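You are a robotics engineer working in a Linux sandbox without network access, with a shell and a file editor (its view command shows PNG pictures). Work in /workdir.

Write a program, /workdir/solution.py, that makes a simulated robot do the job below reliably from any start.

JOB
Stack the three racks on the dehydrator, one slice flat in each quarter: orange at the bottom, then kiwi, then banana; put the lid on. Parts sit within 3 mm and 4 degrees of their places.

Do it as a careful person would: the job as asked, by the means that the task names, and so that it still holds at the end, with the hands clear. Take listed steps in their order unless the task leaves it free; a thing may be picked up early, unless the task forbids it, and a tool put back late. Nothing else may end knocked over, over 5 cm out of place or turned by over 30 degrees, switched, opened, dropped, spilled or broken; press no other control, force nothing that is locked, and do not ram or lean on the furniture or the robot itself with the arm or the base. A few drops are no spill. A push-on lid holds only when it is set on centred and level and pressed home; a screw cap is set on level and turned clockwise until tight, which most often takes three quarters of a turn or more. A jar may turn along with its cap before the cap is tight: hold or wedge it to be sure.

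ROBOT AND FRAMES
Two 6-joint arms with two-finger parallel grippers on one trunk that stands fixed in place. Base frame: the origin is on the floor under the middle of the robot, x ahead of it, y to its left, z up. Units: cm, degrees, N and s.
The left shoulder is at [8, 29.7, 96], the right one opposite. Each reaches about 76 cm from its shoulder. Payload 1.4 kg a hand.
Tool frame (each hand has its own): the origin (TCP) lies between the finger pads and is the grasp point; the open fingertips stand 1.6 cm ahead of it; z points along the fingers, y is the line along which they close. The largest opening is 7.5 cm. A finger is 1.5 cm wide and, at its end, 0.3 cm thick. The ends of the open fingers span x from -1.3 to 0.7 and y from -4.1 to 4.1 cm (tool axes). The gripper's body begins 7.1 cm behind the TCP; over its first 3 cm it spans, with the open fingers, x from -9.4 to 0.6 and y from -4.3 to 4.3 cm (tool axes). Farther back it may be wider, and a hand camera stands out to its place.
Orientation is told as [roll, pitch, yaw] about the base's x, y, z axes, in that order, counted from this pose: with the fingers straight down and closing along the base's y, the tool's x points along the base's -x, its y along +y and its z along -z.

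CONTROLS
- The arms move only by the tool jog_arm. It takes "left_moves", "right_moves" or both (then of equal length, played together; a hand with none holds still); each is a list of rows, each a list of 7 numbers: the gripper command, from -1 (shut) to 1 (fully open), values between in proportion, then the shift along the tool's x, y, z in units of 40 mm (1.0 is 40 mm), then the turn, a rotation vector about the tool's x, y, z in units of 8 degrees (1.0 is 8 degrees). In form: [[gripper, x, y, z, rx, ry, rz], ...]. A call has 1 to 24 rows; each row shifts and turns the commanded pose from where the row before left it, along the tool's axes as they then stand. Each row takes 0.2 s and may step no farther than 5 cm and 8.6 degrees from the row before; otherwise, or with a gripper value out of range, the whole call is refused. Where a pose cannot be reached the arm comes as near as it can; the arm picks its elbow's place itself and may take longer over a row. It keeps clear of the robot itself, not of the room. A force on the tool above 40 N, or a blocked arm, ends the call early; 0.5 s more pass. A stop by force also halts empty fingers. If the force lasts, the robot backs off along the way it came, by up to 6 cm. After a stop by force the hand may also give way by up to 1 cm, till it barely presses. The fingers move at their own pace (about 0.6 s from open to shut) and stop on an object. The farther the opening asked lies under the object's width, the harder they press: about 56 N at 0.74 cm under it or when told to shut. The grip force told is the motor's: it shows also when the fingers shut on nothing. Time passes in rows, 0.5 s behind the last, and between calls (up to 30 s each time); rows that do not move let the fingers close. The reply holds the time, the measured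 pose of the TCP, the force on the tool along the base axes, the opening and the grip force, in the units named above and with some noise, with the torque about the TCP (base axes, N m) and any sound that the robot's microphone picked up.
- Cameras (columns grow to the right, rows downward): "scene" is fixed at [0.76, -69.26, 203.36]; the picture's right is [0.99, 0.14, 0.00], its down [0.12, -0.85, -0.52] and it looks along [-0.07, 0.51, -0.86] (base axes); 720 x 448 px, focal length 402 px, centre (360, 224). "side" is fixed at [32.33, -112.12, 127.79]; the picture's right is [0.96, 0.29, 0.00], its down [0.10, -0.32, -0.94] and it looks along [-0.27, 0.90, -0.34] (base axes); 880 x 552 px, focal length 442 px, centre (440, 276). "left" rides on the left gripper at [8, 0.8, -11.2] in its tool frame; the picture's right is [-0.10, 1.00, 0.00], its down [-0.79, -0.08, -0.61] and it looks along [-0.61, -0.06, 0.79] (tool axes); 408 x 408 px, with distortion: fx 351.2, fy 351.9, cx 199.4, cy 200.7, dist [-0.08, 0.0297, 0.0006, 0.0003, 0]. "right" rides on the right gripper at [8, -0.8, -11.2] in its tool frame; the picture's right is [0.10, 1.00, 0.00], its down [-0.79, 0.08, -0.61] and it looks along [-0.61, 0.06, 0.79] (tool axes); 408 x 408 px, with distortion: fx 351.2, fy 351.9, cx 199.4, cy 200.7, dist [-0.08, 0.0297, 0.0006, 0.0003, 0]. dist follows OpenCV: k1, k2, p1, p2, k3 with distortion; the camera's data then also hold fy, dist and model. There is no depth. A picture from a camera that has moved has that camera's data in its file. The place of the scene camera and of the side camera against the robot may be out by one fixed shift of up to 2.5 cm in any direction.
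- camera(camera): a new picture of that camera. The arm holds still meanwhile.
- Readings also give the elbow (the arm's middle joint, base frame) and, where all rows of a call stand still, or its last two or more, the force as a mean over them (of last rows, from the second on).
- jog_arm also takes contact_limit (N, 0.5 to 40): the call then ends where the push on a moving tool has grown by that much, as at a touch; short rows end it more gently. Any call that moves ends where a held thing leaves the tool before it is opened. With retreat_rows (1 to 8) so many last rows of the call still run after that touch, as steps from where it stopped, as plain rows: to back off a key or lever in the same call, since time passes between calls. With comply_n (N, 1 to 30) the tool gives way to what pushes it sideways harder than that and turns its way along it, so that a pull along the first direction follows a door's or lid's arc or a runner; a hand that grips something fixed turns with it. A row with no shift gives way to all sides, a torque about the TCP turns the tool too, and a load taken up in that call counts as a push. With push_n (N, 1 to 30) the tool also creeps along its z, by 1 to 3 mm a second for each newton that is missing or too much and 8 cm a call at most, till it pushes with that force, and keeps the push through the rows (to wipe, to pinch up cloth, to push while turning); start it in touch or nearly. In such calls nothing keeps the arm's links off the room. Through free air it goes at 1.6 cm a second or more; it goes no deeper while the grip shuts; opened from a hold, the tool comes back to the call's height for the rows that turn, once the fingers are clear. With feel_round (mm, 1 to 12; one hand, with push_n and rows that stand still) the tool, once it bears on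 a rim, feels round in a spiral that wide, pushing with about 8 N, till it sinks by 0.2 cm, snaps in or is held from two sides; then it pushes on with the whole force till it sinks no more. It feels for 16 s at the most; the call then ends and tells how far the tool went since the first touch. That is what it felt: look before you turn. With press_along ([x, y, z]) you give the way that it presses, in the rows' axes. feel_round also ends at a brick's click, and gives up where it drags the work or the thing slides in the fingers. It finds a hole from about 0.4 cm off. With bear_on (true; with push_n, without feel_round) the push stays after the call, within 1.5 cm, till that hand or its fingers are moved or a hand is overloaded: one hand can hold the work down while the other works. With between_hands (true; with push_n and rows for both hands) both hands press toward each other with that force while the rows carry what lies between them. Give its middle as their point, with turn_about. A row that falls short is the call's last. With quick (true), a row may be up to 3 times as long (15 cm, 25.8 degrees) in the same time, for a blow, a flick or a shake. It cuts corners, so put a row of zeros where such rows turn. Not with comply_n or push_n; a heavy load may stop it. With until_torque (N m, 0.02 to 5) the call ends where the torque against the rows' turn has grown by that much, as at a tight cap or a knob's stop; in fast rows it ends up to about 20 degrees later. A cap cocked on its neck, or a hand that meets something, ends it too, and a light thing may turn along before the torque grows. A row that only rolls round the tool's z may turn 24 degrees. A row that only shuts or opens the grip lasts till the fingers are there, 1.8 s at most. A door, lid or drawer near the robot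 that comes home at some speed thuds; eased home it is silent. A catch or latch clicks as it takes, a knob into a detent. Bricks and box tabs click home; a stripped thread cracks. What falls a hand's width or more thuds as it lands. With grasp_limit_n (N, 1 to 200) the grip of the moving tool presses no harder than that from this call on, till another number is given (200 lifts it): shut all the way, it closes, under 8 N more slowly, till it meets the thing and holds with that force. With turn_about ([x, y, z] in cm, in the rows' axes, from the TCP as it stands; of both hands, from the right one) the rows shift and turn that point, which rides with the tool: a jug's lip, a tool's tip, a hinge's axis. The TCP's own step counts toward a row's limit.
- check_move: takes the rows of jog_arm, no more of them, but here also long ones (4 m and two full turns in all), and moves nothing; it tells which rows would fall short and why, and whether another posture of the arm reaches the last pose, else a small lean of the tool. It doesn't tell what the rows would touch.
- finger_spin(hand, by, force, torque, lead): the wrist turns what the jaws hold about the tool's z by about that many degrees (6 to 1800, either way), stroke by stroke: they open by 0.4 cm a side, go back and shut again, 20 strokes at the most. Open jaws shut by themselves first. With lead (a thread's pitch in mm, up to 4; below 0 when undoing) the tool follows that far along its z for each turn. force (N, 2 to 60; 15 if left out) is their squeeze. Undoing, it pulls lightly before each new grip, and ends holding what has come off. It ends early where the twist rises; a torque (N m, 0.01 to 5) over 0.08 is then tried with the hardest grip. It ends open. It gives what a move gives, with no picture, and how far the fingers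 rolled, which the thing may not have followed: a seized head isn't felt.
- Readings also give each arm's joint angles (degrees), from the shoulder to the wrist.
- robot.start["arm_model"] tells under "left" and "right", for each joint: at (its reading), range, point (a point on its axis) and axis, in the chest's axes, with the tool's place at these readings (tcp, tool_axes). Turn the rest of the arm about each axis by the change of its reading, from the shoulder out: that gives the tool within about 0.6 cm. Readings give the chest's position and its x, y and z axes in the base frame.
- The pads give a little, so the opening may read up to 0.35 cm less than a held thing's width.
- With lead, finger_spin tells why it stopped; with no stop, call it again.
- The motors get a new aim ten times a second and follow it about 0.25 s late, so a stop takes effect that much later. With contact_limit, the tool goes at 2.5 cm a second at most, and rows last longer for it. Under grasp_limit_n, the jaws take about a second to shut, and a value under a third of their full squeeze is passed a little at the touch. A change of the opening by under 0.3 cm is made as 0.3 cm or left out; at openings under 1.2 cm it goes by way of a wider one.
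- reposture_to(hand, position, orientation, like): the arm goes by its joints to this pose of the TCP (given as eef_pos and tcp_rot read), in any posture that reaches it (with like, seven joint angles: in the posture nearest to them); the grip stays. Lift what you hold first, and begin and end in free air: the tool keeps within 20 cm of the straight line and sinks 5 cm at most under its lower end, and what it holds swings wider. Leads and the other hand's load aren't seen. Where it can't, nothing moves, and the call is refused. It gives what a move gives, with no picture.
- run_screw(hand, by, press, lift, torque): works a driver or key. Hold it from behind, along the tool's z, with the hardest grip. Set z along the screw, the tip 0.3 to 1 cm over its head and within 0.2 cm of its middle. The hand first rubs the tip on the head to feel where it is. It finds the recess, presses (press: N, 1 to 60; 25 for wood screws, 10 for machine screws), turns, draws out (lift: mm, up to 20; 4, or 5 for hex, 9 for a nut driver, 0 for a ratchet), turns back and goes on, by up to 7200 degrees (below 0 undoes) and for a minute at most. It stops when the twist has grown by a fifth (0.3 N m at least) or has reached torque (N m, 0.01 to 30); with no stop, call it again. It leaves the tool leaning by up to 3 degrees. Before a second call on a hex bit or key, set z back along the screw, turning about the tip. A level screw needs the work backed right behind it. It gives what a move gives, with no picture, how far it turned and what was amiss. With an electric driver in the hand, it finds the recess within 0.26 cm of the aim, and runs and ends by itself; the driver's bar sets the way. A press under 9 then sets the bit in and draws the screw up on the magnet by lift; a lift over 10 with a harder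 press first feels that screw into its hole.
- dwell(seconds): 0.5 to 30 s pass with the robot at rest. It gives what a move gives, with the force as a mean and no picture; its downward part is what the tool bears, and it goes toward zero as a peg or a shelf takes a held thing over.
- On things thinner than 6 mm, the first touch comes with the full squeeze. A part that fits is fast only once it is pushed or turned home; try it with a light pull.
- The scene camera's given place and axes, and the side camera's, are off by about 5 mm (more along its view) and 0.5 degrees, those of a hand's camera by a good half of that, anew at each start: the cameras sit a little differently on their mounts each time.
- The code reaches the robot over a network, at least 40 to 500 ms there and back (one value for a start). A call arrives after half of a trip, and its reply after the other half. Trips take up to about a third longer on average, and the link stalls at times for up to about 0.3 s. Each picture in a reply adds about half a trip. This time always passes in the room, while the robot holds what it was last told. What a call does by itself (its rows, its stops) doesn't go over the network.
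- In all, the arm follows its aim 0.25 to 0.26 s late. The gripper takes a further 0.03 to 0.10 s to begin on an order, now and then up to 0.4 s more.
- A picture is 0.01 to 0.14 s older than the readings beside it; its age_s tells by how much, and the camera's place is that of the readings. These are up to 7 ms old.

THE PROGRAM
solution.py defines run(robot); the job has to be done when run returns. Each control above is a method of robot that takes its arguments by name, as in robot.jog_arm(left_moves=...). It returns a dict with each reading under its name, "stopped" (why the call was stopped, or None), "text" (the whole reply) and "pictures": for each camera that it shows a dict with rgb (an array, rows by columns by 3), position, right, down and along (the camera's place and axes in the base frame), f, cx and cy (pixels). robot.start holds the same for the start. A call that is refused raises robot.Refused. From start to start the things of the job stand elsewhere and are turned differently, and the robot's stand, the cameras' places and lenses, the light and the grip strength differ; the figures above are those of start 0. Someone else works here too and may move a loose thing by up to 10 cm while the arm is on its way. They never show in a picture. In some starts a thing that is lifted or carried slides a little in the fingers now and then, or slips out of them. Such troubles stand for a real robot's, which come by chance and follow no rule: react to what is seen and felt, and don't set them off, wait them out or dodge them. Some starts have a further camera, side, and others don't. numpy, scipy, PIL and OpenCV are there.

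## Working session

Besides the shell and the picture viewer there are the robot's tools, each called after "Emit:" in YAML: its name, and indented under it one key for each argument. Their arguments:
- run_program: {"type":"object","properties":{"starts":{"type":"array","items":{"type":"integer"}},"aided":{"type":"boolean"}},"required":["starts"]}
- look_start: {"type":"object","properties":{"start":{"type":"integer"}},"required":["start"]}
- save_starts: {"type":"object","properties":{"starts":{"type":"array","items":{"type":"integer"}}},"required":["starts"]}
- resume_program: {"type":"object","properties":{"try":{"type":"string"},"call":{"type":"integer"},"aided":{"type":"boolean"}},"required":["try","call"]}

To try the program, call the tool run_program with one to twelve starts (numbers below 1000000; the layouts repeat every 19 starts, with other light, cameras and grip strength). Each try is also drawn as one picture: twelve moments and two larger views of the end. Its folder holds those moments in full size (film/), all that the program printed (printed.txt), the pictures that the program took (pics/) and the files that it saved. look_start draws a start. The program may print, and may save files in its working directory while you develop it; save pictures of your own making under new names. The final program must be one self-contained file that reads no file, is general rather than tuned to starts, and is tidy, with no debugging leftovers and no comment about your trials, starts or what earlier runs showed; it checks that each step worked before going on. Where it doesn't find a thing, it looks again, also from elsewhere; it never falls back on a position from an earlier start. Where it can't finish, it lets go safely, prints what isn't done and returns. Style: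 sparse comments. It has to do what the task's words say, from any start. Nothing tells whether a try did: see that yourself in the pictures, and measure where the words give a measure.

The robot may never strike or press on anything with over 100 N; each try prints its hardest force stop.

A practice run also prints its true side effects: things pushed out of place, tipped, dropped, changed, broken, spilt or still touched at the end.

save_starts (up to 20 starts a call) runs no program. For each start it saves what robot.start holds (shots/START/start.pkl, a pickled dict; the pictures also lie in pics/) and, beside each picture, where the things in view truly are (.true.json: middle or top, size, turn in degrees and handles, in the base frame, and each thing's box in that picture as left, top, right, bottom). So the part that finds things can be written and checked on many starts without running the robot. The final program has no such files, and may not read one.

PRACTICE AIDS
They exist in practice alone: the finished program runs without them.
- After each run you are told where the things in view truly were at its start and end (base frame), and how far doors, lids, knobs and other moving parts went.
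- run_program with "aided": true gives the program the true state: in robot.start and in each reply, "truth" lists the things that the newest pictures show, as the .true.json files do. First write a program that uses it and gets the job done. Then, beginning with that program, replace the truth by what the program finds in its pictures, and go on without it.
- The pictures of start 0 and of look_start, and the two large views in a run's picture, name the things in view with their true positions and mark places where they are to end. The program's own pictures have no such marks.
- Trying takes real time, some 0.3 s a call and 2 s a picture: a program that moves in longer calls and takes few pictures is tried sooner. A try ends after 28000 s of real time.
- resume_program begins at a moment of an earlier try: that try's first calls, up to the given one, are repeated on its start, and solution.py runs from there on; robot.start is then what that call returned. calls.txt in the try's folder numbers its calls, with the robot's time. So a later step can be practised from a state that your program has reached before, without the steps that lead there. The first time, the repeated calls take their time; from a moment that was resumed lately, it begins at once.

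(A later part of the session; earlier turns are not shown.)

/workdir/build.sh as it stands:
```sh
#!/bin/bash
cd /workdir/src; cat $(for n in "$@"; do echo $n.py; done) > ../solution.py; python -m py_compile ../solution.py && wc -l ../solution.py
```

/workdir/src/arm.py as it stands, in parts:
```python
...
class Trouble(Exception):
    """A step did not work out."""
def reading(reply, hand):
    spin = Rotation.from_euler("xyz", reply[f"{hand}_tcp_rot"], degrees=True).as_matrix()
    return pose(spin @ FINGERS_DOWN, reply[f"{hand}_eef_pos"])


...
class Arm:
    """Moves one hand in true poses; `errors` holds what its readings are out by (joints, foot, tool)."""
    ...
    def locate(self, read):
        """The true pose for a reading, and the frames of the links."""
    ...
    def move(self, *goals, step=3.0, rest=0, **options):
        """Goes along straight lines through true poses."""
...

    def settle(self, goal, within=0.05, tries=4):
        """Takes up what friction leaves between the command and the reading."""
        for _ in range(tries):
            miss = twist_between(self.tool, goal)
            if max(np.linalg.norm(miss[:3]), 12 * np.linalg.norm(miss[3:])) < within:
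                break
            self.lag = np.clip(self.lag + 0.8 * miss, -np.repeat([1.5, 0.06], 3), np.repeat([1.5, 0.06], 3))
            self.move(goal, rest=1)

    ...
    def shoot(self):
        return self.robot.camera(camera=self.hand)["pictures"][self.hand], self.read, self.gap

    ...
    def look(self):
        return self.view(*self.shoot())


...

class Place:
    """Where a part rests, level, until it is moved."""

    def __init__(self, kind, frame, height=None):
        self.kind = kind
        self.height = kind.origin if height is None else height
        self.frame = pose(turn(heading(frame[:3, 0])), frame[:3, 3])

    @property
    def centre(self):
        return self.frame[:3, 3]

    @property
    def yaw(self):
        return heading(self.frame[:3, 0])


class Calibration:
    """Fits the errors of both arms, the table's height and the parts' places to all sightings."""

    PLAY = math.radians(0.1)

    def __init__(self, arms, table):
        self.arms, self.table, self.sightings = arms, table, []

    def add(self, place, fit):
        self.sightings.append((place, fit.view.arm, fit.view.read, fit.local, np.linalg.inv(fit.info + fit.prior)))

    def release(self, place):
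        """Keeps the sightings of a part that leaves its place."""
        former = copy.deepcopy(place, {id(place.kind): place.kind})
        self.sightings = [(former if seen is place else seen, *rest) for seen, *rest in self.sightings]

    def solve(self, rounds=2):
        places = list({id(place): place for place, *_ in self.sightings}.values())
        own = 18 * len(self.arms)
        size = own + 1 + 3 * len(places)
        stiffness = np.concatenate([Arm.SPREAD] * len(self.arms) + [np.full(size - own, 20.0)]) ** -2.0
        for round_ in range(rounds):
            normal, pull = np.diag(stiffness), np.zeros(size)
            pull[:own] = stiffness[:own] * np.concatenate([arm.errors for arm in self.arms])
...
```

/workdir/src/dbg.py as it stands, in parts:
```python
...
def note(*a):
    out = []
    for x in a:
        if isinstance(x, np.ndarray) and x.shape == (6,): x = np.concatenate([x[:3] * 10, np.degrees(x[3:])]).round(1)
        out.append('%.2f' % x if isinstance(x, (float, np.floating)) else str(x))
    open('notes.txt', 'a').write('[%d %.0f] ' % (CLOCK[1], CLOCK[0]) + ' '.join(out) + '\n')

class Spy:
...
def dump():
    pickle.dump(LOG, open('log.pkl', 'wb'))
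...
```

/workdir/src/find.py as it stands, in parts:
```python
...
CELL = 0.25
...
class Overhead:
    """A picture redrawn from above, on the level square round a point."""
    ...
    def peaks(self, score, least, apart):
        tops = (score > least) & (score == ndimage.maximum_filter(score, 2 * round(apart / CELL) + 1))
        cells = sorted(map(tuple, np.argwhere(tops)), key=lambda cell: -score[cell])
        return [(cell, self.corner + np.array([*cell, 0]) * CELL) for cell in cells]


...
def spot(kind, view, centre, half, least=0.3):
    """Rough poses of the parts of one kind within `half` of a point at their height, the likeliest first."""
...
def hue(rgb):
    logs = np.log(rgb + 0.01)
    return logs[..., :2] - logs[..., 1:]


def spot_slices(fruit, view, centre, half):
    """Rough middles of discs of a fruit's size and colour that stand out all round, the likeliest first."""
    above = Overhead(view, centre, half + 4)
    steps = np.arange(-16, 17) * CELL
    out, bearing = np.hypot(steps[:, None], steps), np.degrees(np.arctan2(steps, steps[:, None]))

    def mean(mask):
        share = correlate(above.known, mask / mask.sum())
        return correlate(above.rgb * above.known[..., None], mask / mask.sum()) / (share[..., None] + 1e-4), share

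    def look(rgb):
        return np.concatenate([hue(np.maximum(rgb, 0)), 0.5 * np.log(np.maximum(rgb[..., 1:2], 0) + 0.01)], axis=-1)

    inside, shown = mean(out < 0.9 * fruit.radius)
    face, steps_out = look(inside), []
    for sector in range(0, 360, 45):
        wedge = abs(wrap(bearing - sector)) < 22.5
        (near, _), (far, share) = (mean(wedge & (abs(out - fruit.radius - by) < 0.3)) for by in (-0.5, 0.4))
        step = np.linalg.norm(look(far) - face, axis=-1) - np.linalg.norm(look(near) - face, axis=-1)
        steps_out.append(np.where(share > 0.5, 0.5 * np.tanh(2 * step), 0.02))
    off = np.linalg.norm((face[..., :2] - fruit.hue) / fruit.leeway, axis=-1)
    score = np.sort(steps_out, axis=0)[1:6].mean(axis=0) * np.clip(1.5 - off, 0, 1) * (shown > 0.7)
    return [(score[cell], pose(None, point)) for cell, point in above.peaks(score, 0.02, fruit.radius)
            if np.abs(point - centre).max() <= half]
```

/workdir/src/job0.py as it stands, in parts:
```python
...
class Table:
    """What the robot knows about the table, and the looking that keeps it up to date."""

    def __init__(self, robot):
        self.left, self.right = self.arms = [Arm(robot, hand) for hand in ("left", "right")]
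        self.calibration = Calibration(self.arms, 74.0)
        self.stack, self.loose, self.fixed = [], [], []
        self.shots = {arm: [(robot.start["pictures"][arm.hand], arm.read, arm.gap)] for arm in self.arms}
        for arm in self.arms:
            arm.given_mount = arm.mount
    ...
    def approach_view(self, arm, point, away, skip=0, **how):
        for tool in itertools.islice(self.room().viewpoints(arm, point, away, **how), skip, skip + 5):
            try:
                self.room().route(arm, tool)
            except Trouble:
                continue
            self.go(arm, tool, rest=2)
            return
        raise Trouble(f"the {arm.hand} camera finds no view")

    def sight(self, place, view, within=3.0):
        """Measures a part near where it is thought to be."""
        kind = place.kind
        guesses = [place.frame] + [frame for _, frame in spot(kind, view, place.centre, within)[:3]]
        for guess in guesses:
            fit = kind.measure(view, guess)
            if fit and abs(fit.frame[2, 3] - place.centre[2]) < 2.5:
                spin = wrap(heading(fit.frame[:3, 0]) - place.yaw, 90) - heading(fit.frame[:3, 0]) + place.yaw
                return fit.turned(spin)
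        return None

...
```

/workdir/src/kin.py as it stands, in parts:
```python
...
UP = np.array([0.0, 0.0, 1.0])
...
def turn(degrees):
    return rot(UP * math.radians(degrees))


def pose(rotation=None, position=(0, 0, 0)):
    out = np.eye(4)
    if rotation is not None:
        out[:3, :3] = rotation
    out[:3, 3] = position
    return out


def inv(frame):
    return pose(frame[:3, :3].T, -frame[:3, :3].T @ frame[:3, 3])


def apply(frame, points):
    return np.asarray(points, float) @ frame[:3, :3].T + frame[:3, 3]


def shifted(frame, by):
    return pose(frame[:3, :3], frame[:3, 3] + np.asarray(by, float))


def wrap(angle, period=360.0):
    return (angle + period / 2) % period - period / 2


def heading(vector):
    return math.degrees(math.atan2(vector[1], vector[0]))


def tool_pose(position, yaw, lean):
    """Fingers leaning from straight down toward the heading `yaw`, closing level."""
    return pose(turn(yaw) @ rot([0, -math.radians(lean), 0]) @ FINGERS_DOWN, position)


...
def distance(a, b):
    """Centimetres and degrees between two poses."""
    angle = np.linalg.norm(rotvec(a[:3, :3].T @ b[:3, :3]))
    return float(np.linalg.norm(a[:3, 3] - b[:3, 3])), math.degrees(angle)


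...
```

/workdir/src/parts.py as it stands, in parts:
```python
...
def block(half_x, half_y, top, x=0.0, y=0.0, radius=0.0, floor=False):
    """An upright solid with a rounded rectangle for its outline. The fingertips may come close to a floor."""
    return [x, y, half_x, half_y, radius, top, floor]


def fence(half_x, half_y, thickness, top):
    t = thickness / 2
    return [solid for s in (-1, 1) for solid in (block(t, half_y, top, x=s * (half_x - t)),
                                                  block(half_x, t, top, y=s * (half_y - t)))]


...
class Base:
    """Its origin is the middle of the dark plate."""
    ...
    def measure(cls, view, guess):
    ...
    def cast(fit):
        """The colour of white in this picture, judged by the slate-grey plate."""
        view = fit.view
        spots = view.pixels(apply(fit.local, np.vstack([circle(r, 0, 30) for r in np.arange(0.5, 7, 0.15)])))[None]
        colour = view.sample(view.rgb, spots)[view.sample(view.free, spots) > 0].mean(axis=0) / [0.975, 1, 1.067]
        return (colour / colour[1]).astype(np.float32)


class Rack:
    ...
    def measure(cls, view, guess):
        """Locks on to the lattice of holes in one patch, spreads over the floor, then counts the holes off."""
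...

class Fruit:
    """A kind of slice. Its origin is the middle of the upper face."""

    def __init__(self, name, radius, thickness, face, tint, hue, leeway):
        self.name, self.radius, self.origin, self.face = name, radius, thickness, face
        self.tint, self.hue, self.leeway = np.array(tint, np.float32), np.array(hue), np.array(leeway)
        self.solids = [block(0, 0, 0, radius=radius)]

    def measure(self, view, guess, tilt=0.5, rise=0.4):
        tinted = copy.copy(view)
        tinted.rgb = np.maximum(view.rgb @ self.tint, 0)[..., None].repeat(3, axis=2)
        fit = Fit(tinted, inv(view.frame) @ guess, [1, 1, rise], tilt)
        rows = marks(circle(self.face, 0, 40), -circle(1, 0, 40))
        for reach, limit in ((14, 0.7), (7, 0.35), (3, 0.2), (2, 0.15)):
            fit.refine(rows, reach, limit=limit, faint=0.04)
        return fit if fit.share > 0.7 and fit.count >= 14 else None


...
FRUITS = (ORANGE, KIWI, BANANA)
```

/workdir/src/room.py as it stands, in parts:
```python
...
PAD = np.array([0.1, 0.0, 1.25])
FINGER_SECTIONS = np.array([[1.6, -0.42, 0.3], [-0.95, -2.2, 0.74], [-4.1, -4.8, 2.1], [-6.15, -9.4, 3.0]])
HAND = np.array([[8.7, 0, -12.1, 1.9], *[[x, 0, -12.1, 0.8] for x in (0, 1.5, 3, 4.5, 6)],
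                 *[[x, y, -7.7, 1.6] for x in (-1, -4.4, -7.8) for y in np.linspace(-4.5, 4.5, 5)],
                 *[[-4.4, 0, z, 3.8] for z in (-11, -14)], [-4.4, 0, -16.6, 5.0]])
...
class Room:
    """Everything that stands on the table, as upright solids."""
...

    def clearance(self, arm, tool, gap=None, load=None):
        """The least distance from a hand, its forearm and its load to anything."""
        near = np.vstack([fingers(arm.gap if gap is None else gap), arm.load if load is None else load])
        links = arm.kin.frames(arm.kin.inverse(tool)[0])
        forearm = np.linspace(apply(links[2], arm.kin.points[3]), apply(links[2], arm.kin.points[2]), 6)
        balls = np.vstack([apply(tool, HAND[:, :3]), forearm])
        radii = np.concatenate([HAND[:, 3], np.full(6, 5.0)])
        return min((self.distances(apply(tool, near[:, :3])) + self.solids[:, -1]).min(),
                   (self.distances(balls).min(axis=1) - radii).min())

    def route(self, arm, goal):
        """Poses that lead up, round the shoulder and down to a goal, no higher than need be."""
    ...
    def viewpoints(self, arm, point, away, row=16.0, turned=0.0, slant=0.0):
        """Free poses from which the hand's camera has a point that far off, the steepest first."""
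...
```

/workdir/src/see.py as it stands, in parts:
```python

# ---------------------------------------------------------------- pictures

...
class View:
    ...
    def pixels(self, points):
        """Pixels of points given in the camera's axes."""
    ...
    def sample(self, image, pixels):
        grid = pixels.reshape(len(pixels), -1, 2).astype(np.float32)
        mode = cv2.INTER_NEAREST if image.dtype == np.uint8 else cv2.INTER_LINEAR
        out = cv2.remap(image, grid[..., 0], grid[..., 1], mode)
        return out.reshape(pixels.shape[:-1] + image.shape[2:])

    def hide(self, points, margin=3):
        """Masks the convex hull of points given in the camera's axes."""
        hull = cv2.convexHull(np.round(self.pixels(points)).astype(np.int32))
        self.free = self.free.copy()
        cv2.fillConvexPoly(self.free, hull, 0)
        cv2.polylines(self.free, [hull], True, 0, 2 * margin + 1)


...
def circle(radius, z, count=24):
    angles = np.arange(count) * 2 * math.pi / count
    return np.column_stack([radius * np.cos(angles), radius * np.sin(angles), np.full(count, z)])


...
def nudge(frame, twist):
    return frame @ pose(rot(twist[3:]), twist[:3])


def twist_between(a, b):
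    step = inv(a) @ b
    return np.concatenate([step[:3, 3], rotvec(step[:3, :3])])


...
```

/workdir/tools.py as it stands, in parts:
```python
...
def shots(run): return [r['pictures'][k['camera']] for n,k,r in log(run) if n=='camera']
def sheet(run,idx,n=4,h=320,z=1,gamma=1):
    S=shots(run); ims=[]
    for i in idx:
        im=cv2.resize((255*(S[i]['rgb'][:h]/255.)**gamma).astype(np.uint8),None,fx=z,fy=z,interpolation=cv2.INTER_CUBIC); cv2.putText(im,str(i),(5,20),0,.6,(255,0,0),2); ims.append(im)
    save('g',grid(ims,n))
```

```bash
cd /workdir && python - <<'E'
s=open('src/room.py').read()
s=s.replace("[-4.1, -4.8, 2.1], [-6.15, -9.4, 3.0]])","[-4.1, -4.8, 2.1], [-6.15, -9.4, 2.4]])")
s=s.replace("[[x, y, -7.7, 1.6] for x in (-1, -4.4, -7.8) for y in np.linspace(-4.5, 4.5, 5)]","[[x, y, -7.7, 1.6] for x in (-1, -4.4, -7.8) for y in np.linspace(-3.8, 3.8, 5)]")
s=s.replace('''    def clearance(self, arm''','''    def hides(self, eye, point):
        """Whether something tall stands between a camera and a point."""
        distances = self.distances(np.linspace(point + 0.5 * UP, eye, 40))
        return bool((distances[:, self.solids[:, 2] > point[2] + 1.5] < 0.3).any())

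    def clearance(self, arm''')
open('src/room.py','w').write(s)

s=open('src/arm.py').read()
s=s.replace('''    def settle(self, goal, within=0.05, tries=4):
        """Takes up what friction leaves between the command and the reading."""
        for _ in range(tries):
            miss = twist_between(self.tool, goal)
            if max(np.linalg.norm(miss[:3]), 12 * np.linalg.norm(miss[3:])) < within:
                break
            self.lag = np.clip(self.lag + 0.8 * miss,''','''    def settle(self, goal, within=0.13, tries=5):
        """Takes up what friction and sag leave between the command and the reading."""
        for attempt in range(tries):
            miss = twist_between(self.tool, goal)
            if max(np.linalg.norm(miss[:3]), 10 * np.linalg.norm(miss[3:])) < within * (1 + attempt / 6):
                break
            self.lag = np.clip(self.lag + 0.7 * miss,''')
a=s.index('class Place:')
s=s[:a]+'''class Place:
    """Where a part rests, level, until it is moved. `height` is that of its origin over the table."""

    def __init__(self, kind, frame, height=None):
        self.kind, self.height, self.sighting = kind, height or getattr(kind, "origin", 0.0), None
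        self.put(frame)

    def put(self, frame):
        self.frame = pose(turn(heading(frame[:3, 0])), frame[:3, 3])

    @property
    def centre(self):
        return self.frame[:3, 3]

    @property
    def yaw(self):
        return heading(self.frame[:3, 0])

    @property
    def seen(self):
        """Its pose, tilt included, by the latest picture."""
        if self.sighting is None:
            return self.frame
        arm, read, local = self.sighting
        return arm.locate(read)[0] @ arm.mount @ local


class Calibration:
    """Fits the errors of both arms, the table's height and the parts' places to all sightings."""

    PLAY = math.radians(0.12)

    def __init__(self, arms, table):
        self.arms, self.table = arms, table
        self.sightings, self.places, self.doubt = [], [], None

    def compare(self, place, arm, read, local, blur):
        """What a sighting misses its place by, how that depends on the unknowns, and its noise."""
        frame, sway = arm.sway(read, arm.mount @ local)
        own = 18 * len(self.arms)
        slope = np.zeros((6, own + 1 + 3 * len(self.places)))
        slope[:, 18 * self.arms.index(arm):][:, :18] = sway
        slope[2, own] = -1
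        slope[[0, 1, 5], own + 1 + 3 * self.places.index(place) + np.arange(3)] = -1
        return twist_between(place.frame, frame), slope, blur + self.PLAY ** 2 * sway[:, :6] @ sway[:, :6].T

    def add(self, place, fit):
        sighting = (place, fit.view.arm, fit.view.read, fit.local, np.linalg.inv(fit.info + fit.prior))
        if place in self.places:
            miss, slope, noise = self.compare(*sighting)
            level = np.ix_([0, 1, 5], [0, 1, 5])
            doubt = (slope @ self.doubt @ slope.T + noise)[level] + np.diag([0.05, 0.05, 0.003]) ** 2
            if miss[[0, 1, 5]] @ np.linalg.solve(doubt, miss[[0, 1, 5]]) > 25:
                note("moved", place.kind.name, miss)
                self.release(place)
        if place not in self.places:
            place.put(fit.frame)
            self.places.append(place)
        self.sightings.append(sighting)
        self.solve()

    def release(self, place):
        """Keeps the sightings of a part that leaves its place."""
        if place in self.places:
            former = self.places[self.places.index(place)] = Place(place.kind, place.frame, place.height)
            self.sightings = [(former if seen is place else seen, *rest) for seen, *rest in self.sightings]

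    def solve(self):
        own = 18 * len(self.arms)
        stiffness = np.concatenate([Arm.SPREAD] * len(self.arms) + [np.full(1 + 3 * len(self.places), 20.0)]) ** -2.0
        for leniency in (400, 25, 25):
            normal, pull = np.diag(stiffness), np.zeros(len(stiffness))
            pull[:own] = stiffness[:own] * np.concatenate([arm.errors for arm in self.arms])
            for place in self.places:
                place.frame[2, 3] = self.table + place.height
            for sighting in self.sightings:
                miss, slope, noise = self.compare(*sighting)
                weight = np.linalg.inv(noise)
                weight /= 1 + miss @ weight @ miss / leniency
                normal += slope.T @ weight @ slope
                pull += slope.T @ weight @ miss
            self.doubt = np.linalg.inv(normal)
            step = -self.doubt @ pull
            for arm, change in zip(self.arms, step[:own].reshape(-1, 18)):
                arm.errors = arm.errors + change
            self.table += step[own]
            for place, (x, y, yaw) in zip(self.places, step[own + 1:].reshape(-1, 3)):
                place.frame = nudge(place.frame, np.array([x, y, step[own], 0, 0, yaw]))
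'''
open('src/arm.py','w').write(s)

s=open('src/parts.py').read()
s=s.replace('''class Fruit:''','''class Tray:
    """Its origin lies on the table under its middle."""

    name, floor = "tray", 0.5

    def __init__(self, half_x, half_y):
        self.half = np.array([half_x, half_y])
        self.solids = [block(half_x, half_y, self.floor, floor=True), *fence(half_x, half_y, 0.9, 1.1)]

    @staticmethod
    def colour(rgb):
        red, green = np.moveaxis(hue(rgb), -1, 0)
        return (red < -0.09) & (green < -0.05)


class Fruit:''')
open('src/parts.py','w').write(s)
E
cat > src/table.py <<'E'


# ---------------------------------------------------------------- knowing where things are

def apart(a, b):
    return math.hypot(a[0] - b[0], a[1] - b[1])


def tilt(frame):
    return math.degrees(math.acos(min(frame[2, 2], 1.0)))


class Table:
    """What the robot knows about the table, and the looking that keeps it up to date."""

    USUAL_HEIGHTS = (74, 78, 70, 82, 66)
    NEAR, FAR = (29, 25, 0), (47, 23, 17)

    def __init__(self, robot):
        self.left, self.right = self.arms = [Arm(robot, hand) for hand in ("left", "right")]
        self.calibration = Calibration(self.arms, float(self.USUAL_HEIGHTS[0]))
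        self.stack, self.laid, self.loose, self.tray = [], [], [], None
        self.shots = {arm: [(robot.start["pictures"][arm.hand], arm.read, arm.gap)] for arm in self.arms}
        self.given_mounts = {arm: arm.mount for arm in self.arms}
        for arm in self.arms:
            self.find_mount(arm)

    @property
    def height(self):
        return self.calibration.table

    def all(self, kind):
        return [place for place in self.loose if place.kind is kind]

    def room(self, *without):
        places = self.stack + self.laid + self.loose + [self.tray]
        return Room([place for place in places if place and place not in without], self.height)

    def find_mount(self, arm):
        mount, share = find_mount([shot[0] for shot in self.shots[arm]], self.given_mounts[arm], Arm.OPEN)
        note("mount", arm.hand, share, mount[:3, 3] - self.given_mounts[arm][:3, 3])
        if share > 0.4:
            arm.mount = mount

    # -- moving about

    def station(self, arm, swivel, out, up, lean):
        return pose(turn(swivel), arm.kin.foot * [1, 1, 0]) @ tool_pose((out, 0, self.height + up), 0, lean)

    def park(self, arm):
        goal = self.station(arm, 50 if arm is self.left else -50, 27, 25, 0)
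        if distance(arm.tool, goal)[0] > 4:
            self.travel(arm, self.room().route(arm, goal))

    def travel(self, arm, path):
        arm.lag = np.zeros(6)
        stopped = arm.move(*path, step=3.3, rest=1)
        if stopped:
            arm.move(shifted(arm.tool, 2 * UP))
            raise Trouble(f"the {arm.hand} arm was stopped on its way")

    def go(self, arm, goal, *without):
        self.park(self.right if arm is self.left else self.left)
        self.travel(arm, self.room(*without).route(arm, goal))

    def face(self, arm, point, away, **how):
        """Brings a hand's camera to look at a point."""
        room = self.room()
        for tool in itertools.islice(room.viewpoints(arm, point, away, **how), 6):
            try:
                path = room.route(arm, tool)
            except Trouble:
                continue
            self.park(self.right if arm is self.left else self.left)
            return self.travel(arm, path)
        raise Trouble(f"the {arm.hand} camera finds no view")

    def nearer_arm(self, point):
        return min(self.arms, key=lambda arm: apart(arm.kin.foot, point))

    # -- measuring the square parts

    def sight(self, place, view, within=3.0):
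        """Measures a part near where it is thought to be."""
        def guesses():
            yield place.seen
            for _, frame in spot(place.kind, view, place.centre, within)[:4]:
                yield frame

        others = [other for other in self.loose if other is not place and other.kind is place.kind]
        for guess in guesses():
            fit = place.kind.measure(view, guess)
            if fit and abs(fit.frame[2, 3] - place.centre[2]) < 2.5 and all(apart(o.centre, fit.frame[:3, 3]) > 5 for o in others):
                spin = place.yaw - heading(fit.frame[:3, 0])
                return fit.turned(spin - wrap(spin, 90))
        return None

    def learn(self, place, fit):
        place.sighting = fit.view.arm, fit.view.read, fit.local
        self.calibration.add(place, fit)
        for other in self.loose + self.laid:
            if isinstance(other.kind, Fruit):
                other.put(pose(None, [*other.seen[:2, 3], self.height + other.height]))

    def inspect(self, place, arm, ways=((24, 0, 0), (30, 25, 10), (20, -25, 15)), within=11.0):
        """Looks at a part, from elsewhere if need be. Gives the fit, or None if the part is not there."""
        for away, turned, slant in ways:
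            self.face(arm, place.centre, away, row=10, turned=turned, slant=slant)
            fit = self.sight(place, arm.look(), within)
            if fit:
                return fit
        return None

    # -- the first survey

    def sweep(self, arm, swivels, ring):
        for swivel in swivels:
            self.go(arm, self.station(arm, swivel, *ring))
            self.shots[arm].append(arm.shoot())
            yield arm.view(*self.shots[arm][-1])

    def spread(self, view, height):
        """The middle of the patch of table that a picture shows."""
        return np.array([*(view.frame[:3, 3] + 30 * view.frame[:3, 2])[:2], self.height + height])

    def find_base(self):
        views = itertools.chain((arm.view(*self.shots[arm][0]) for arm in self.arms),
                                self.sweep(self.left, (-25, 0, 25, 50, -50), (33, 25, 8)),
                                self.sweep(self.right, (25, 0, -25), (33, 25, 8)))
        for view in views:
            for height in self.USUAL_HEIGHTS:
                centre = self.spread(view, Base.origin + height - self.height)
                for _, guess in spot(Base, view, centre, 28, least=0.45)[:2]:
                    fit = Base.measure(view, guess)
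                    if fit and tilt(fit.frame) < 12:
                        self.calibration.table = fit.frame[2, 3] - Base.origin
                        self.stack = [Place(Base, fit.frame)]
                        return self.learn(self.stack[0], fit)
        raise Trouble("the dehydrator was not found")

    def calibrate(self, arm):
        base, good = self.stack[0], 0
        for away, turned, slant in ((27, 0, 0), (22, 35, 10), (30, -35, 20), (20, 0, 25), (32, 15, 0), (25, -15, 30)):
            self.face(arm, base.centre, away, row=10, turned=turned, slant=slant)
            self.shots[arm].append(arm.shoot())
            fit = self.sight(base, arm.view(*self.shots[arm][-1]), 11)
            note("base", arm.hand, *((fit.share, fit.count, twist_between(base.frame, fit.frame)) if fit else ()))
            if fit:
                good += 1
                arm.cast = arm.cast * Base.cast(fit) ** (1 / good)
                self.learn(base, fit)
            if good == 4:
                break
        if not good:
            raise Trouble(f"the {arm.hand} camera cannot measure the dehydrator")
        self.find_mount(arm)
        self.calibration.solve()

    def is_free(self, point):
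        """Whether a square part could stand there, within reach and clear of the known ones."""
        squares = [place for place in self.stack + self.loose if not isinstance(place.kind, Fruit)]
        return (apart(self.nearer_arm(point).kin.foot, point) < 88
                and all(apart(place.centre, point) > 16 for place in squares))

    def gather(self, kind, count, views):
        """Finds parts of a kind in wide views, and goes for a closer look where these leave doubt."""
        doubtful = []
        for view in views:
            for score, guess in spot(kind, view, self.spread(view, kind.origin + 0.1), 30, least=0.33)[:4]:
                known = [place for place in self.all(kind) if apart(place.centre, guess[:3, 3]) < 3]
                if not known and not self.is_free(guess[:3, 3]):
                    continue
                fit = kind.measure(view, guess)
                if not fit or tilt(fit.frame) > 6 or abs(fit.frame[2, 3] - guess[2, 3]) > 2.5:
                    doubtful.append((score, guess))
                elif not known:
                    note("found", kind.name, score, fit.share, fit.count, fit.frame[:3, 3], tilt(fit.frame))
                    self.loose.append(Place(kind, fit.frame))
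                    self.learn(self.loose[-1], fit)
        tried = []
        for score, guess in sorted(doubtful, key=lambda entry: -entry[0]):
            point = guess[:3, 3]
            if len(self.all(kind)) < count and len(tried) < 6 and self.is_free(point) and all(apart(point, t) > 6 for t in tried):
                tried.append(point)
                place = Place(kind, guess)
                fit = self.inspect(place, self.nearer_arm(point), ways=((26, 0, 0),), within=8)
                note("doubt", kind.name, score, point, bool(fit))
                if fit and self.is_free(fit.frame[:3, 3]):
                    self.loose.append(place)
                    self.learn(place, fit)

    def scan(self, arm, shift=0):
        swivels = (np.arange(-25, 80, 25) if arm is self.left else np.arange(25, -30, -25)) + shift
        return [*self.sweep(arm, swivels, self.FAR), *self.sweep(arm, swivels[::-1], self.NEAR)]

    def search(self, kind, count):
        """Sweeps the table again, from other places than before, until enough parts of a kind are known."""
        for arm, shift in ((self.left, 12), (self.right, -12), (self.left, -30), (self.right, 20)):
            if len(self.all(kind)) < count:
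                self.gather(kind, count, self.scan(arm, shift))

    def survey(self):
        self.find_base()
        self.calibrate(self.left)
        self.gather(Rack, 3, self.scan(self.left))
        self.calibrate(self.right)
        self.gather(Lid, 1, self.scan(self.right) + [self.left.view(*shot) for shot in self.shots[self.left]])
        views = [arm.view(*shot) for arm in self.arms for shot in self.shots[arm]]
        self.find_tray(views)
        for view in views:
            self.notice_slices(view, self.spread(view, 0), 26, forget=False)

    # -- the tray and the slices

    def find_tray(self, views):
        middle = np.array([*self.stack[0].centre[:2], self.height + 0.9])
        blue = known = 0
        for view in views:
            above = Overhead(view, middle, 60)
            blue, known = blue + Tray.colour(above.rgb) * above.known, known + above.known
        labels, count = ndimage.label(ndimage.binary_opening(blue > 0.4 * np.maximum(known, 1), iterations=2))
        if count:
            cells = np.argwhere(labels == 1 + np.bincount(labels.ravel())[1:].argmax())
            centre, size, angle = cv2.minAreaRect((cells * CELL).astype(np.float32))
            frame = pose(turn(angle), [*(above.corner[:2] + centre), self.height])
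            self.tray = Place(Tray(*np.array(size) / 2), frame) if len(cells) * CELL ** 2 > 100 else None
            note("tray", frame[:3, 3], angle, size)

    def notice_slices(self, view, centre, half, forget=True):
        """Updates the loose slices from a picture."""
        eye, room = view.frame[:3, 3], Room(self.stack, self.height)
        for fruit in FRUITS:
            missed = [place for place in self.all(fruit) if forget and abs(place.centre - centre)[:2].max() < half - 1
                      and view.shows(apply(place.frame, circle(fruit.radius + 0.5, 0))) and not room.hides(eye, place.centre)]
            level = np.array([*centre[:2], self.height + Tray.floor + fruit.origin])
            for score, guess in spot_slices(fruit, view, level, half):
                if room.hides(eye, guess[:3, 3]) or np.linalg.norm(guess[:3, 3] - eye) > 48:
                    continue
                around = view.colours(apply(guess, circle(fruit.radius + 1.0, -fruit.origin)))
                height = fruit.origin + (Tray.floor if Tray.colour(around / 255).sum() > 0.25 * len(around) else 0)
                fit = fruit.measure(view, shifted(guess, UP * (self.height + height - level[2])))
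                if not fit or abs(fit.frame[2, 3] - self.height - height) > 2:
                    continue
                twins = [place for place in self.all(fruit) if apart(place.centre, fit.frame[:3, 3]) < 1.4 * fruit.radius]
                place = twins[0] if twins else Place(fruit, fit.frame)
                if not twins:
                    self.loose.append(place)
                if forget or not twins or np.linalg.norm(fit.local[:3, 3]) < np.linalg.norm(place.sighting[2][:3, 3]):
                    place.sighting, place.height = (view.arm, view.read, fit.local), height
                    place.put(pose(None, [*fit.frame[:2, 3], self.height + height]))
                missed = [other for other in missed if other is not place]
            self.loose = [place for place in self.loose if place not in missed]
E
python - <<'E'
s=open('/workdir/src/see.py').read()
s=s.replace('''    def hide(self, points''','''    def shows(self, points):
        return bool(self.sample(self.free, self.pixels(apply(inv(self.frame), points))[None]).all())

    def colours(self, points):
        """The colours of those points of the room that are in view."""
        spots = self.pixels(apply(inv(self.frame), points))[None]
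        return self.sample(self.rgb, spots)[self.sample(self.free, spots) > 0]

    def hide(self, points''')
open('/workdir/src/see.py','w').write(s)
s=open('/workdir/src/parts.py').read()
a=s.index('        view = fit.view\n        spots'); b=s.index('        return (colour / colour[1])')
s=s[:a]+'''        plate = np.vstack([circle(radius, 0, 30) for radius in np.arange(0.5, 7, 0.15)])
        colour = fit.view.colours(apply(fit.frame, plate)).mean(axis=0) / [0.975, 1, 1.067]
'''+s[b:]
open('/workdir/src/parts.py','w').write(s)
s=open('/workdir/src/find.py').read()
s=s.replace("above.peaks(score, 0.02, fruit.radius)","above.peaks(score, 0.08, fruit.radius)")
open('/workdir/src/find.py','w').write(s)
E
cat > src/exp4.py <<'E'

def run(robot):
    robot = Spy(robot)
    try:
        T = Table(robot); T.survey()
        out = [(p.kind.name, p.centre.copy(), p.yaw, getattr(p.kind, 'half', None), p.height) for p in T.stack + T.loose + [T.tray] if p]
        pickle.dump((out, T.height, [a.errors for a in T.arms]), open('found.pkl', 'wb'))
        for p in T.stack + T.loose: note('END', p.kind.name, p.centre, p.yaw, p.height)
        print([len(T.all(k)) for k in (Rack, Lid, *FRUITS)])
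    finally:
        dump()
E
./build.sh kin see models parts find arm room table dbg exp4
```

```text
1292 ../solution.py
```

Emit:
run_program:
  starts: [2,12]

```text
start 2: the program ran to its end; ended at 136 s after 70 calls; force stops 0; side effects: none; picture: runs/007_start2/film.png
truly, at the start (base frame, cm): dehydrator base middle [38.4, 40.6, 78.2], turned -48.0 degrees; drying rack middle [21.3, 57.2, 76.0], turned -62.0 degrees; orange slice middle [50.5, 27.2, 75.0], turned 122.0 degrees; orange slice middle [54.4, 20.9, 75.0], turned 172.0 degrees; orange slice middle [58.3, 14.6, 75.0], turned -138.0 degrees; orange slice middle [62.1, 8.3, 75.0], turned -88.0 degrees; drying rack middle [40.4, 68.1, 76.0], turned 39.0 degrees; kiwi slice middle [44.6, 23.5, 75.0], turned 122.0 degrees; kiwi slice middle [48.4, 17.2, 75.0], turned 172.0 degrees; kiwi slice middle [52.3, 10.9, 75.0], turned -138.0 degrees; kiwi slice middle [56.2, 4.6, 75.0], turned -88.0 degrees; drying rack middle [10.2, 79.5, 76.0], turned 106.0 degrees; banana slice middle [39.4, 20.4, 75.1], turned 122.0 degrees; banana slice middle [43.3, 14.1, 75.1], turned 172.0 degrees; banana slice middle [47.2, 7.8, 75.1], turned -138.0 degrees; banana slice middle [51.1, 1.5, 75.1], turned -88.0 degrees
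truly, at the end (base frame, cm): dehydrator base middle [38.4, 40.6, 78.2], turned -48.0 degrees; drying rack middle [21.3, 57.2, 76.0], turned -62.0 degrees; orange slice middle [50.5, 27.2, 75.0], turned 122.0 degrees; orange slice middle [54.4, 20.9, 75.0], turned 172.0 degrees; orange slice middle [58.3, 14.6, 75.0], turned -138.0 degrees; orange slice middle [62.1, 8.3, 75.0], turned -88.0 degrees; drying rack middle [40.4, 68.1, 76.0], turned 39.0 degrees; kiwi slice middle [44.6, 23.5, 75.0], turned 122.0 degrees; kiwi slice middle [48.4, 17.2, 75.0], turned 172.0 degrees; kiwi slice middle [52.3, 10.9, 75.0], turned -138.0 degrees; kiwi slice middle [56.2, 4.6, 75.0], turned -88.0 degrees; drying rack middle [10.2, 79.5, 76.0], turned 106.0 degrees; banana slice middle [39.4, 20.4, 75.1], turned 122.0 degrees; banana slice middle [43.3, 14.1, 75.1], turned 172.0 degrees; banana slice middle [47.2, 7.8, 75.1], turned -138.0 degrees; banana slice middle [51.1, 1.5, 75.1], turned -88.0 degrees
[2, 1, 4, 4, 4]

start 12: the program ran to its end; ended at 74 s after 52 calls; force stops 0; side effects: none; picture: runs/007_start12/film.png
truly, at the start (base frame, cm): dehydrator base middle [56.8, 2.7, 78.2], turned -93.0 degrees; drying rack middle [55.1, 24.4, 76.0], turned -89.0 degrees; orange slice middle [57.9, -15.3, 75.0], turned 89.0 degrees; orange slice middle [57.8, -22.7, 75.0], turned 139.0 degrees; orange slice middle [57.6, -30.1, 75.0], turned -171.0 degrees; orange slice middle [57.5, -37.5, 75.0], turned -121.0 degrees; drying rack middle [77.0, 26.1, 76.0], turned -97.0 degrees; kiwi slice middle [50.9, -15.1, 75.0], turned 89.0 degrees; kiwi slice middle [50.8, -22.5, 75.0], turned 139.0 degrees; kiwi slice middle [50.6, -29.9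, 75.0], turned -171.0 degrees; kiwi slice middle [50.5, -37.3, 75.0], turned -121.0 degrees; drying rack middle [56.1, 48.6, 76.0], turned 91.0 degrees; banana slice middle [42.7, -17.5, 75.1], turned -107.0 degrees; banana slice middle [42.6, -23.7, 75.1], turned 151.0 degrees; banana slice middle [44.6, -29.8, 75.1], turned -171.0 degrees; banana slice middle [44.5, -37.2, 75.1], turned -121.0 degrees
truly, at the end (base frame, cm): dehydrator base middle [56.8, 2.7, 78.2], turned -93.0 degrees; drying rack middle [55.1, 24.4, 76.0], turned -89.0 degrees; orange slice middle [57.9, -15.3, 75.0], turned 89.0 degrees; orange slice middle [57.8, -22.7, 75.0], turned 139.0 degrees; orange slice middle [57.6, -30.1, 75.0], turned -171.0 degrees; orange slice middle [57.5, -37.5, 75.0], turned -121.0 degrees; drying rack middle [77.0, 26.1, 76.0], turned -97.0 degrees; kiwi slice middle [50.9, -15.1, 75.0], turned 89.0 degrees; kiwi slice middle [50.8, -22.5, 75.0], turned 139.0 degrees; kiwi slice middle [50.6, -29.9, 75.0], turned -171.0 degrees; kiwi slice middle [50.5, -37.3, 75.0], turned -121.0 degrees; drying rack middle [56.1, 48.6, 76.0], turned 91.0 degrees; banana slice middle [42.7, -17.5, 75.1], turned -107.0 degrees; banana slice middle [42.6, -23.7, 75.1], turned 151.0 degrees; banana slice middle [44.6, -29.8, 75.1], turned -171.0 degrees; banana slice middle [44.5, -37.2, 75.1], turned -121.0 degrees
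[3, 1, 4, 4, 4]
```

```bash
cd /workdir; sed -i "s#def rundir(run): .*#def rundir(run): return glob.glob(f'/workdir/runs/{run:03d}_*' if isinstance(run,int) else '/workdir/runs/%03d_start%d'%run)[0]#" tools.py; for s in 2 12; do grep -v '] pic' runs/007_start$s/notes.txt | grep -v -E 'END (kiwi|banana)' | cut -c1-200; done; python -c "
from tools import *
n=len(shots((7,2))); print(n); sheet((7,2),range(4,min(n,34)),6,310,.8)"
```

```text
[0 0] mount left 0.69 [0.69 0.01 0.02]
[0 0] mount right 0.88 [-0.44  0.28  0.55]
[4 9] base left 0.91 179 [-0.3  0.7 -0.8 -1.  -0.3 -0. ]
[6 11] base left 0.89 168 [-0.1 -1.2  1.  -0.4  0.2 -0.4]
[8 16] base left 1.00 202 [-0.8 -2.8 -1.2  0.1  0.2  0.3]
[10 19] base left 0.74 138 [-0.8 -0.7 -1.2  0.2 -0.5  0.2]
[10 19] mount left 0.89 [0.69 0.01 0.09]
[30 44] found rack 0.56 1.00 463 [39.03 68.7  74.34] 1.18
[30 44] found rack 0.66 1.00 722 [19.71 57.8  74.55] 1.27
[33 56] doubt rack 0.54 [11.19 71.38 74.44] False
[36 66] doubt rack 0.53 [77.15 21.51 74.33] False
[40 78] doubt rack 0.52 [ 67.65 -24.4   74.33] False
[43 88] doubt rack 0.49 [ 6.2  88.52 74.44] False
[45 91] doubt rack 0.47 [18.7  83.27 74.44] False
[47 96] doubt rack 0.45 [79.3  72.39 74.33] False
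[52 113] base right 0.94 144 [15.2  1.9 22.5  3.9 -2.6 -1.4]
[54 115] base right 0.95 177 [-0.3  1.  -0.3  0.1 -0.   0.1]
[56 117] base right 0.93 159 [-0.2 -2.1  2.   0.1  0.1 -0.4]
[58 120] base right 0.94 167 [-1.   2.   0.5  0.  -0.   0.2]
[58 120] mount right 0.88 [-0.43  0.28  0.56]
[70 136] found lid 0.64 1.00 52 [77.2  21.97 74.57] 0.26
[70 136] tray [49.59 14.52 74.18] 31.33 (22.7383975982666, 31.40108299255371)
[70 136] END dehydrator [36.98 40.66 81.51] 41.69 7.33
[70 136] END rack [38.94 68.28 74.58] 38.90 0.40
[70 136] END rack [19.76 57.24 74.58] 27.42 0.40
[70 136] END lid [77.16 21.87 75.63] 0.36 1.45
[70 136] END orange [49.3  27.22 75.78] 0.00 1.60
[70 136] END orange [61.25  8.29 75.78] 0.00 1.60
[70 136] END orange [57.41 14.62 75.78] 0.00 1.60
[70 136] END orange [53.12 20.95 75.78] 0.00 1.60
[0 0] mount left 0.86 [-0.17 -0.14 -0.03]
[0 0] mount right 0.88 [-0.54  0.04  0.28]
[4 7] base left 1.00 195 [ 4.3 -3.9  1.3 -0.4 -0.3 -0.2]
[6 9] base left 0.94 176 [ 0.7 -0.8  1.2 -0.2 -0.9  0.2]
[8 13] base left 1.00 200 [ 2.  -1.  -0.2 -0.4 -0.2  0. ]
[10 16] base left 0.84 154 [ 0.  -0.3  0.6 -0.1  0.2  0. ]
[10 16] mount left 0.91 [-0.16 -0.13 -0.06]
[30 37] found rack 0.70 0.94 752 [78.02 26.14 74.26] 0.16
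[30 37] found rack 0.46 1.00 414 [56.19 24.49 74.24] 0.22
[30 37] found rack 0.61 1.00 618 [57.01 48.94 74.33] 0.48
[34 52] base right 1.00 197 [-9.3 16.5 -6.   1.8  3.3  3.1]
[36 54] base right 0.94 179 [ 1.8  2.1  1.7  0.3 -0.5  0.1]
[38 58] base right 1.00 189 [ 1.7 -3.9 -1.5 -0.   0.   0. ]
[40 60] base right 0.89 164 [ 0.6 -2.3 -1.   0.1 -0.2 -0.2]
[40 60] mount right 0.88 [-0.5   0.03  0.27]
[52 74] found lid 0.72 1.00 75 [ 80.25 -35.62  73.03] 0.91
[52 74] tray [ 53.56 -26.08  72.93] 90.00 (32.5, 22.5)
[52 74] END dehydrator [58.43  3.05 80.26] 87.00 7.33
[52 74] END rack [78.28 26.82 73.33] 83.48 0.40
[52 74] END rack [56.43 25.04 73.33] 90.93 0.40
[52 74] END rack [57.1  49.47 73.33] 1.32 0.40
[52 74] END lid [ 80.63 -35.3   74.38] 23.27 1.45
[52 74] END orange [ 60.21 -22.7   74.53] 0.00 1.60
[52 74] END orange [ 60.36 -15.09  74.53] 0.00 1.60
[52 74] END orange [ 60.09 -30.18  74.53] 0.00 1.60
[52 74] END orange [ 59.95 -37.64  74.53] 0.00 1.60
30
```

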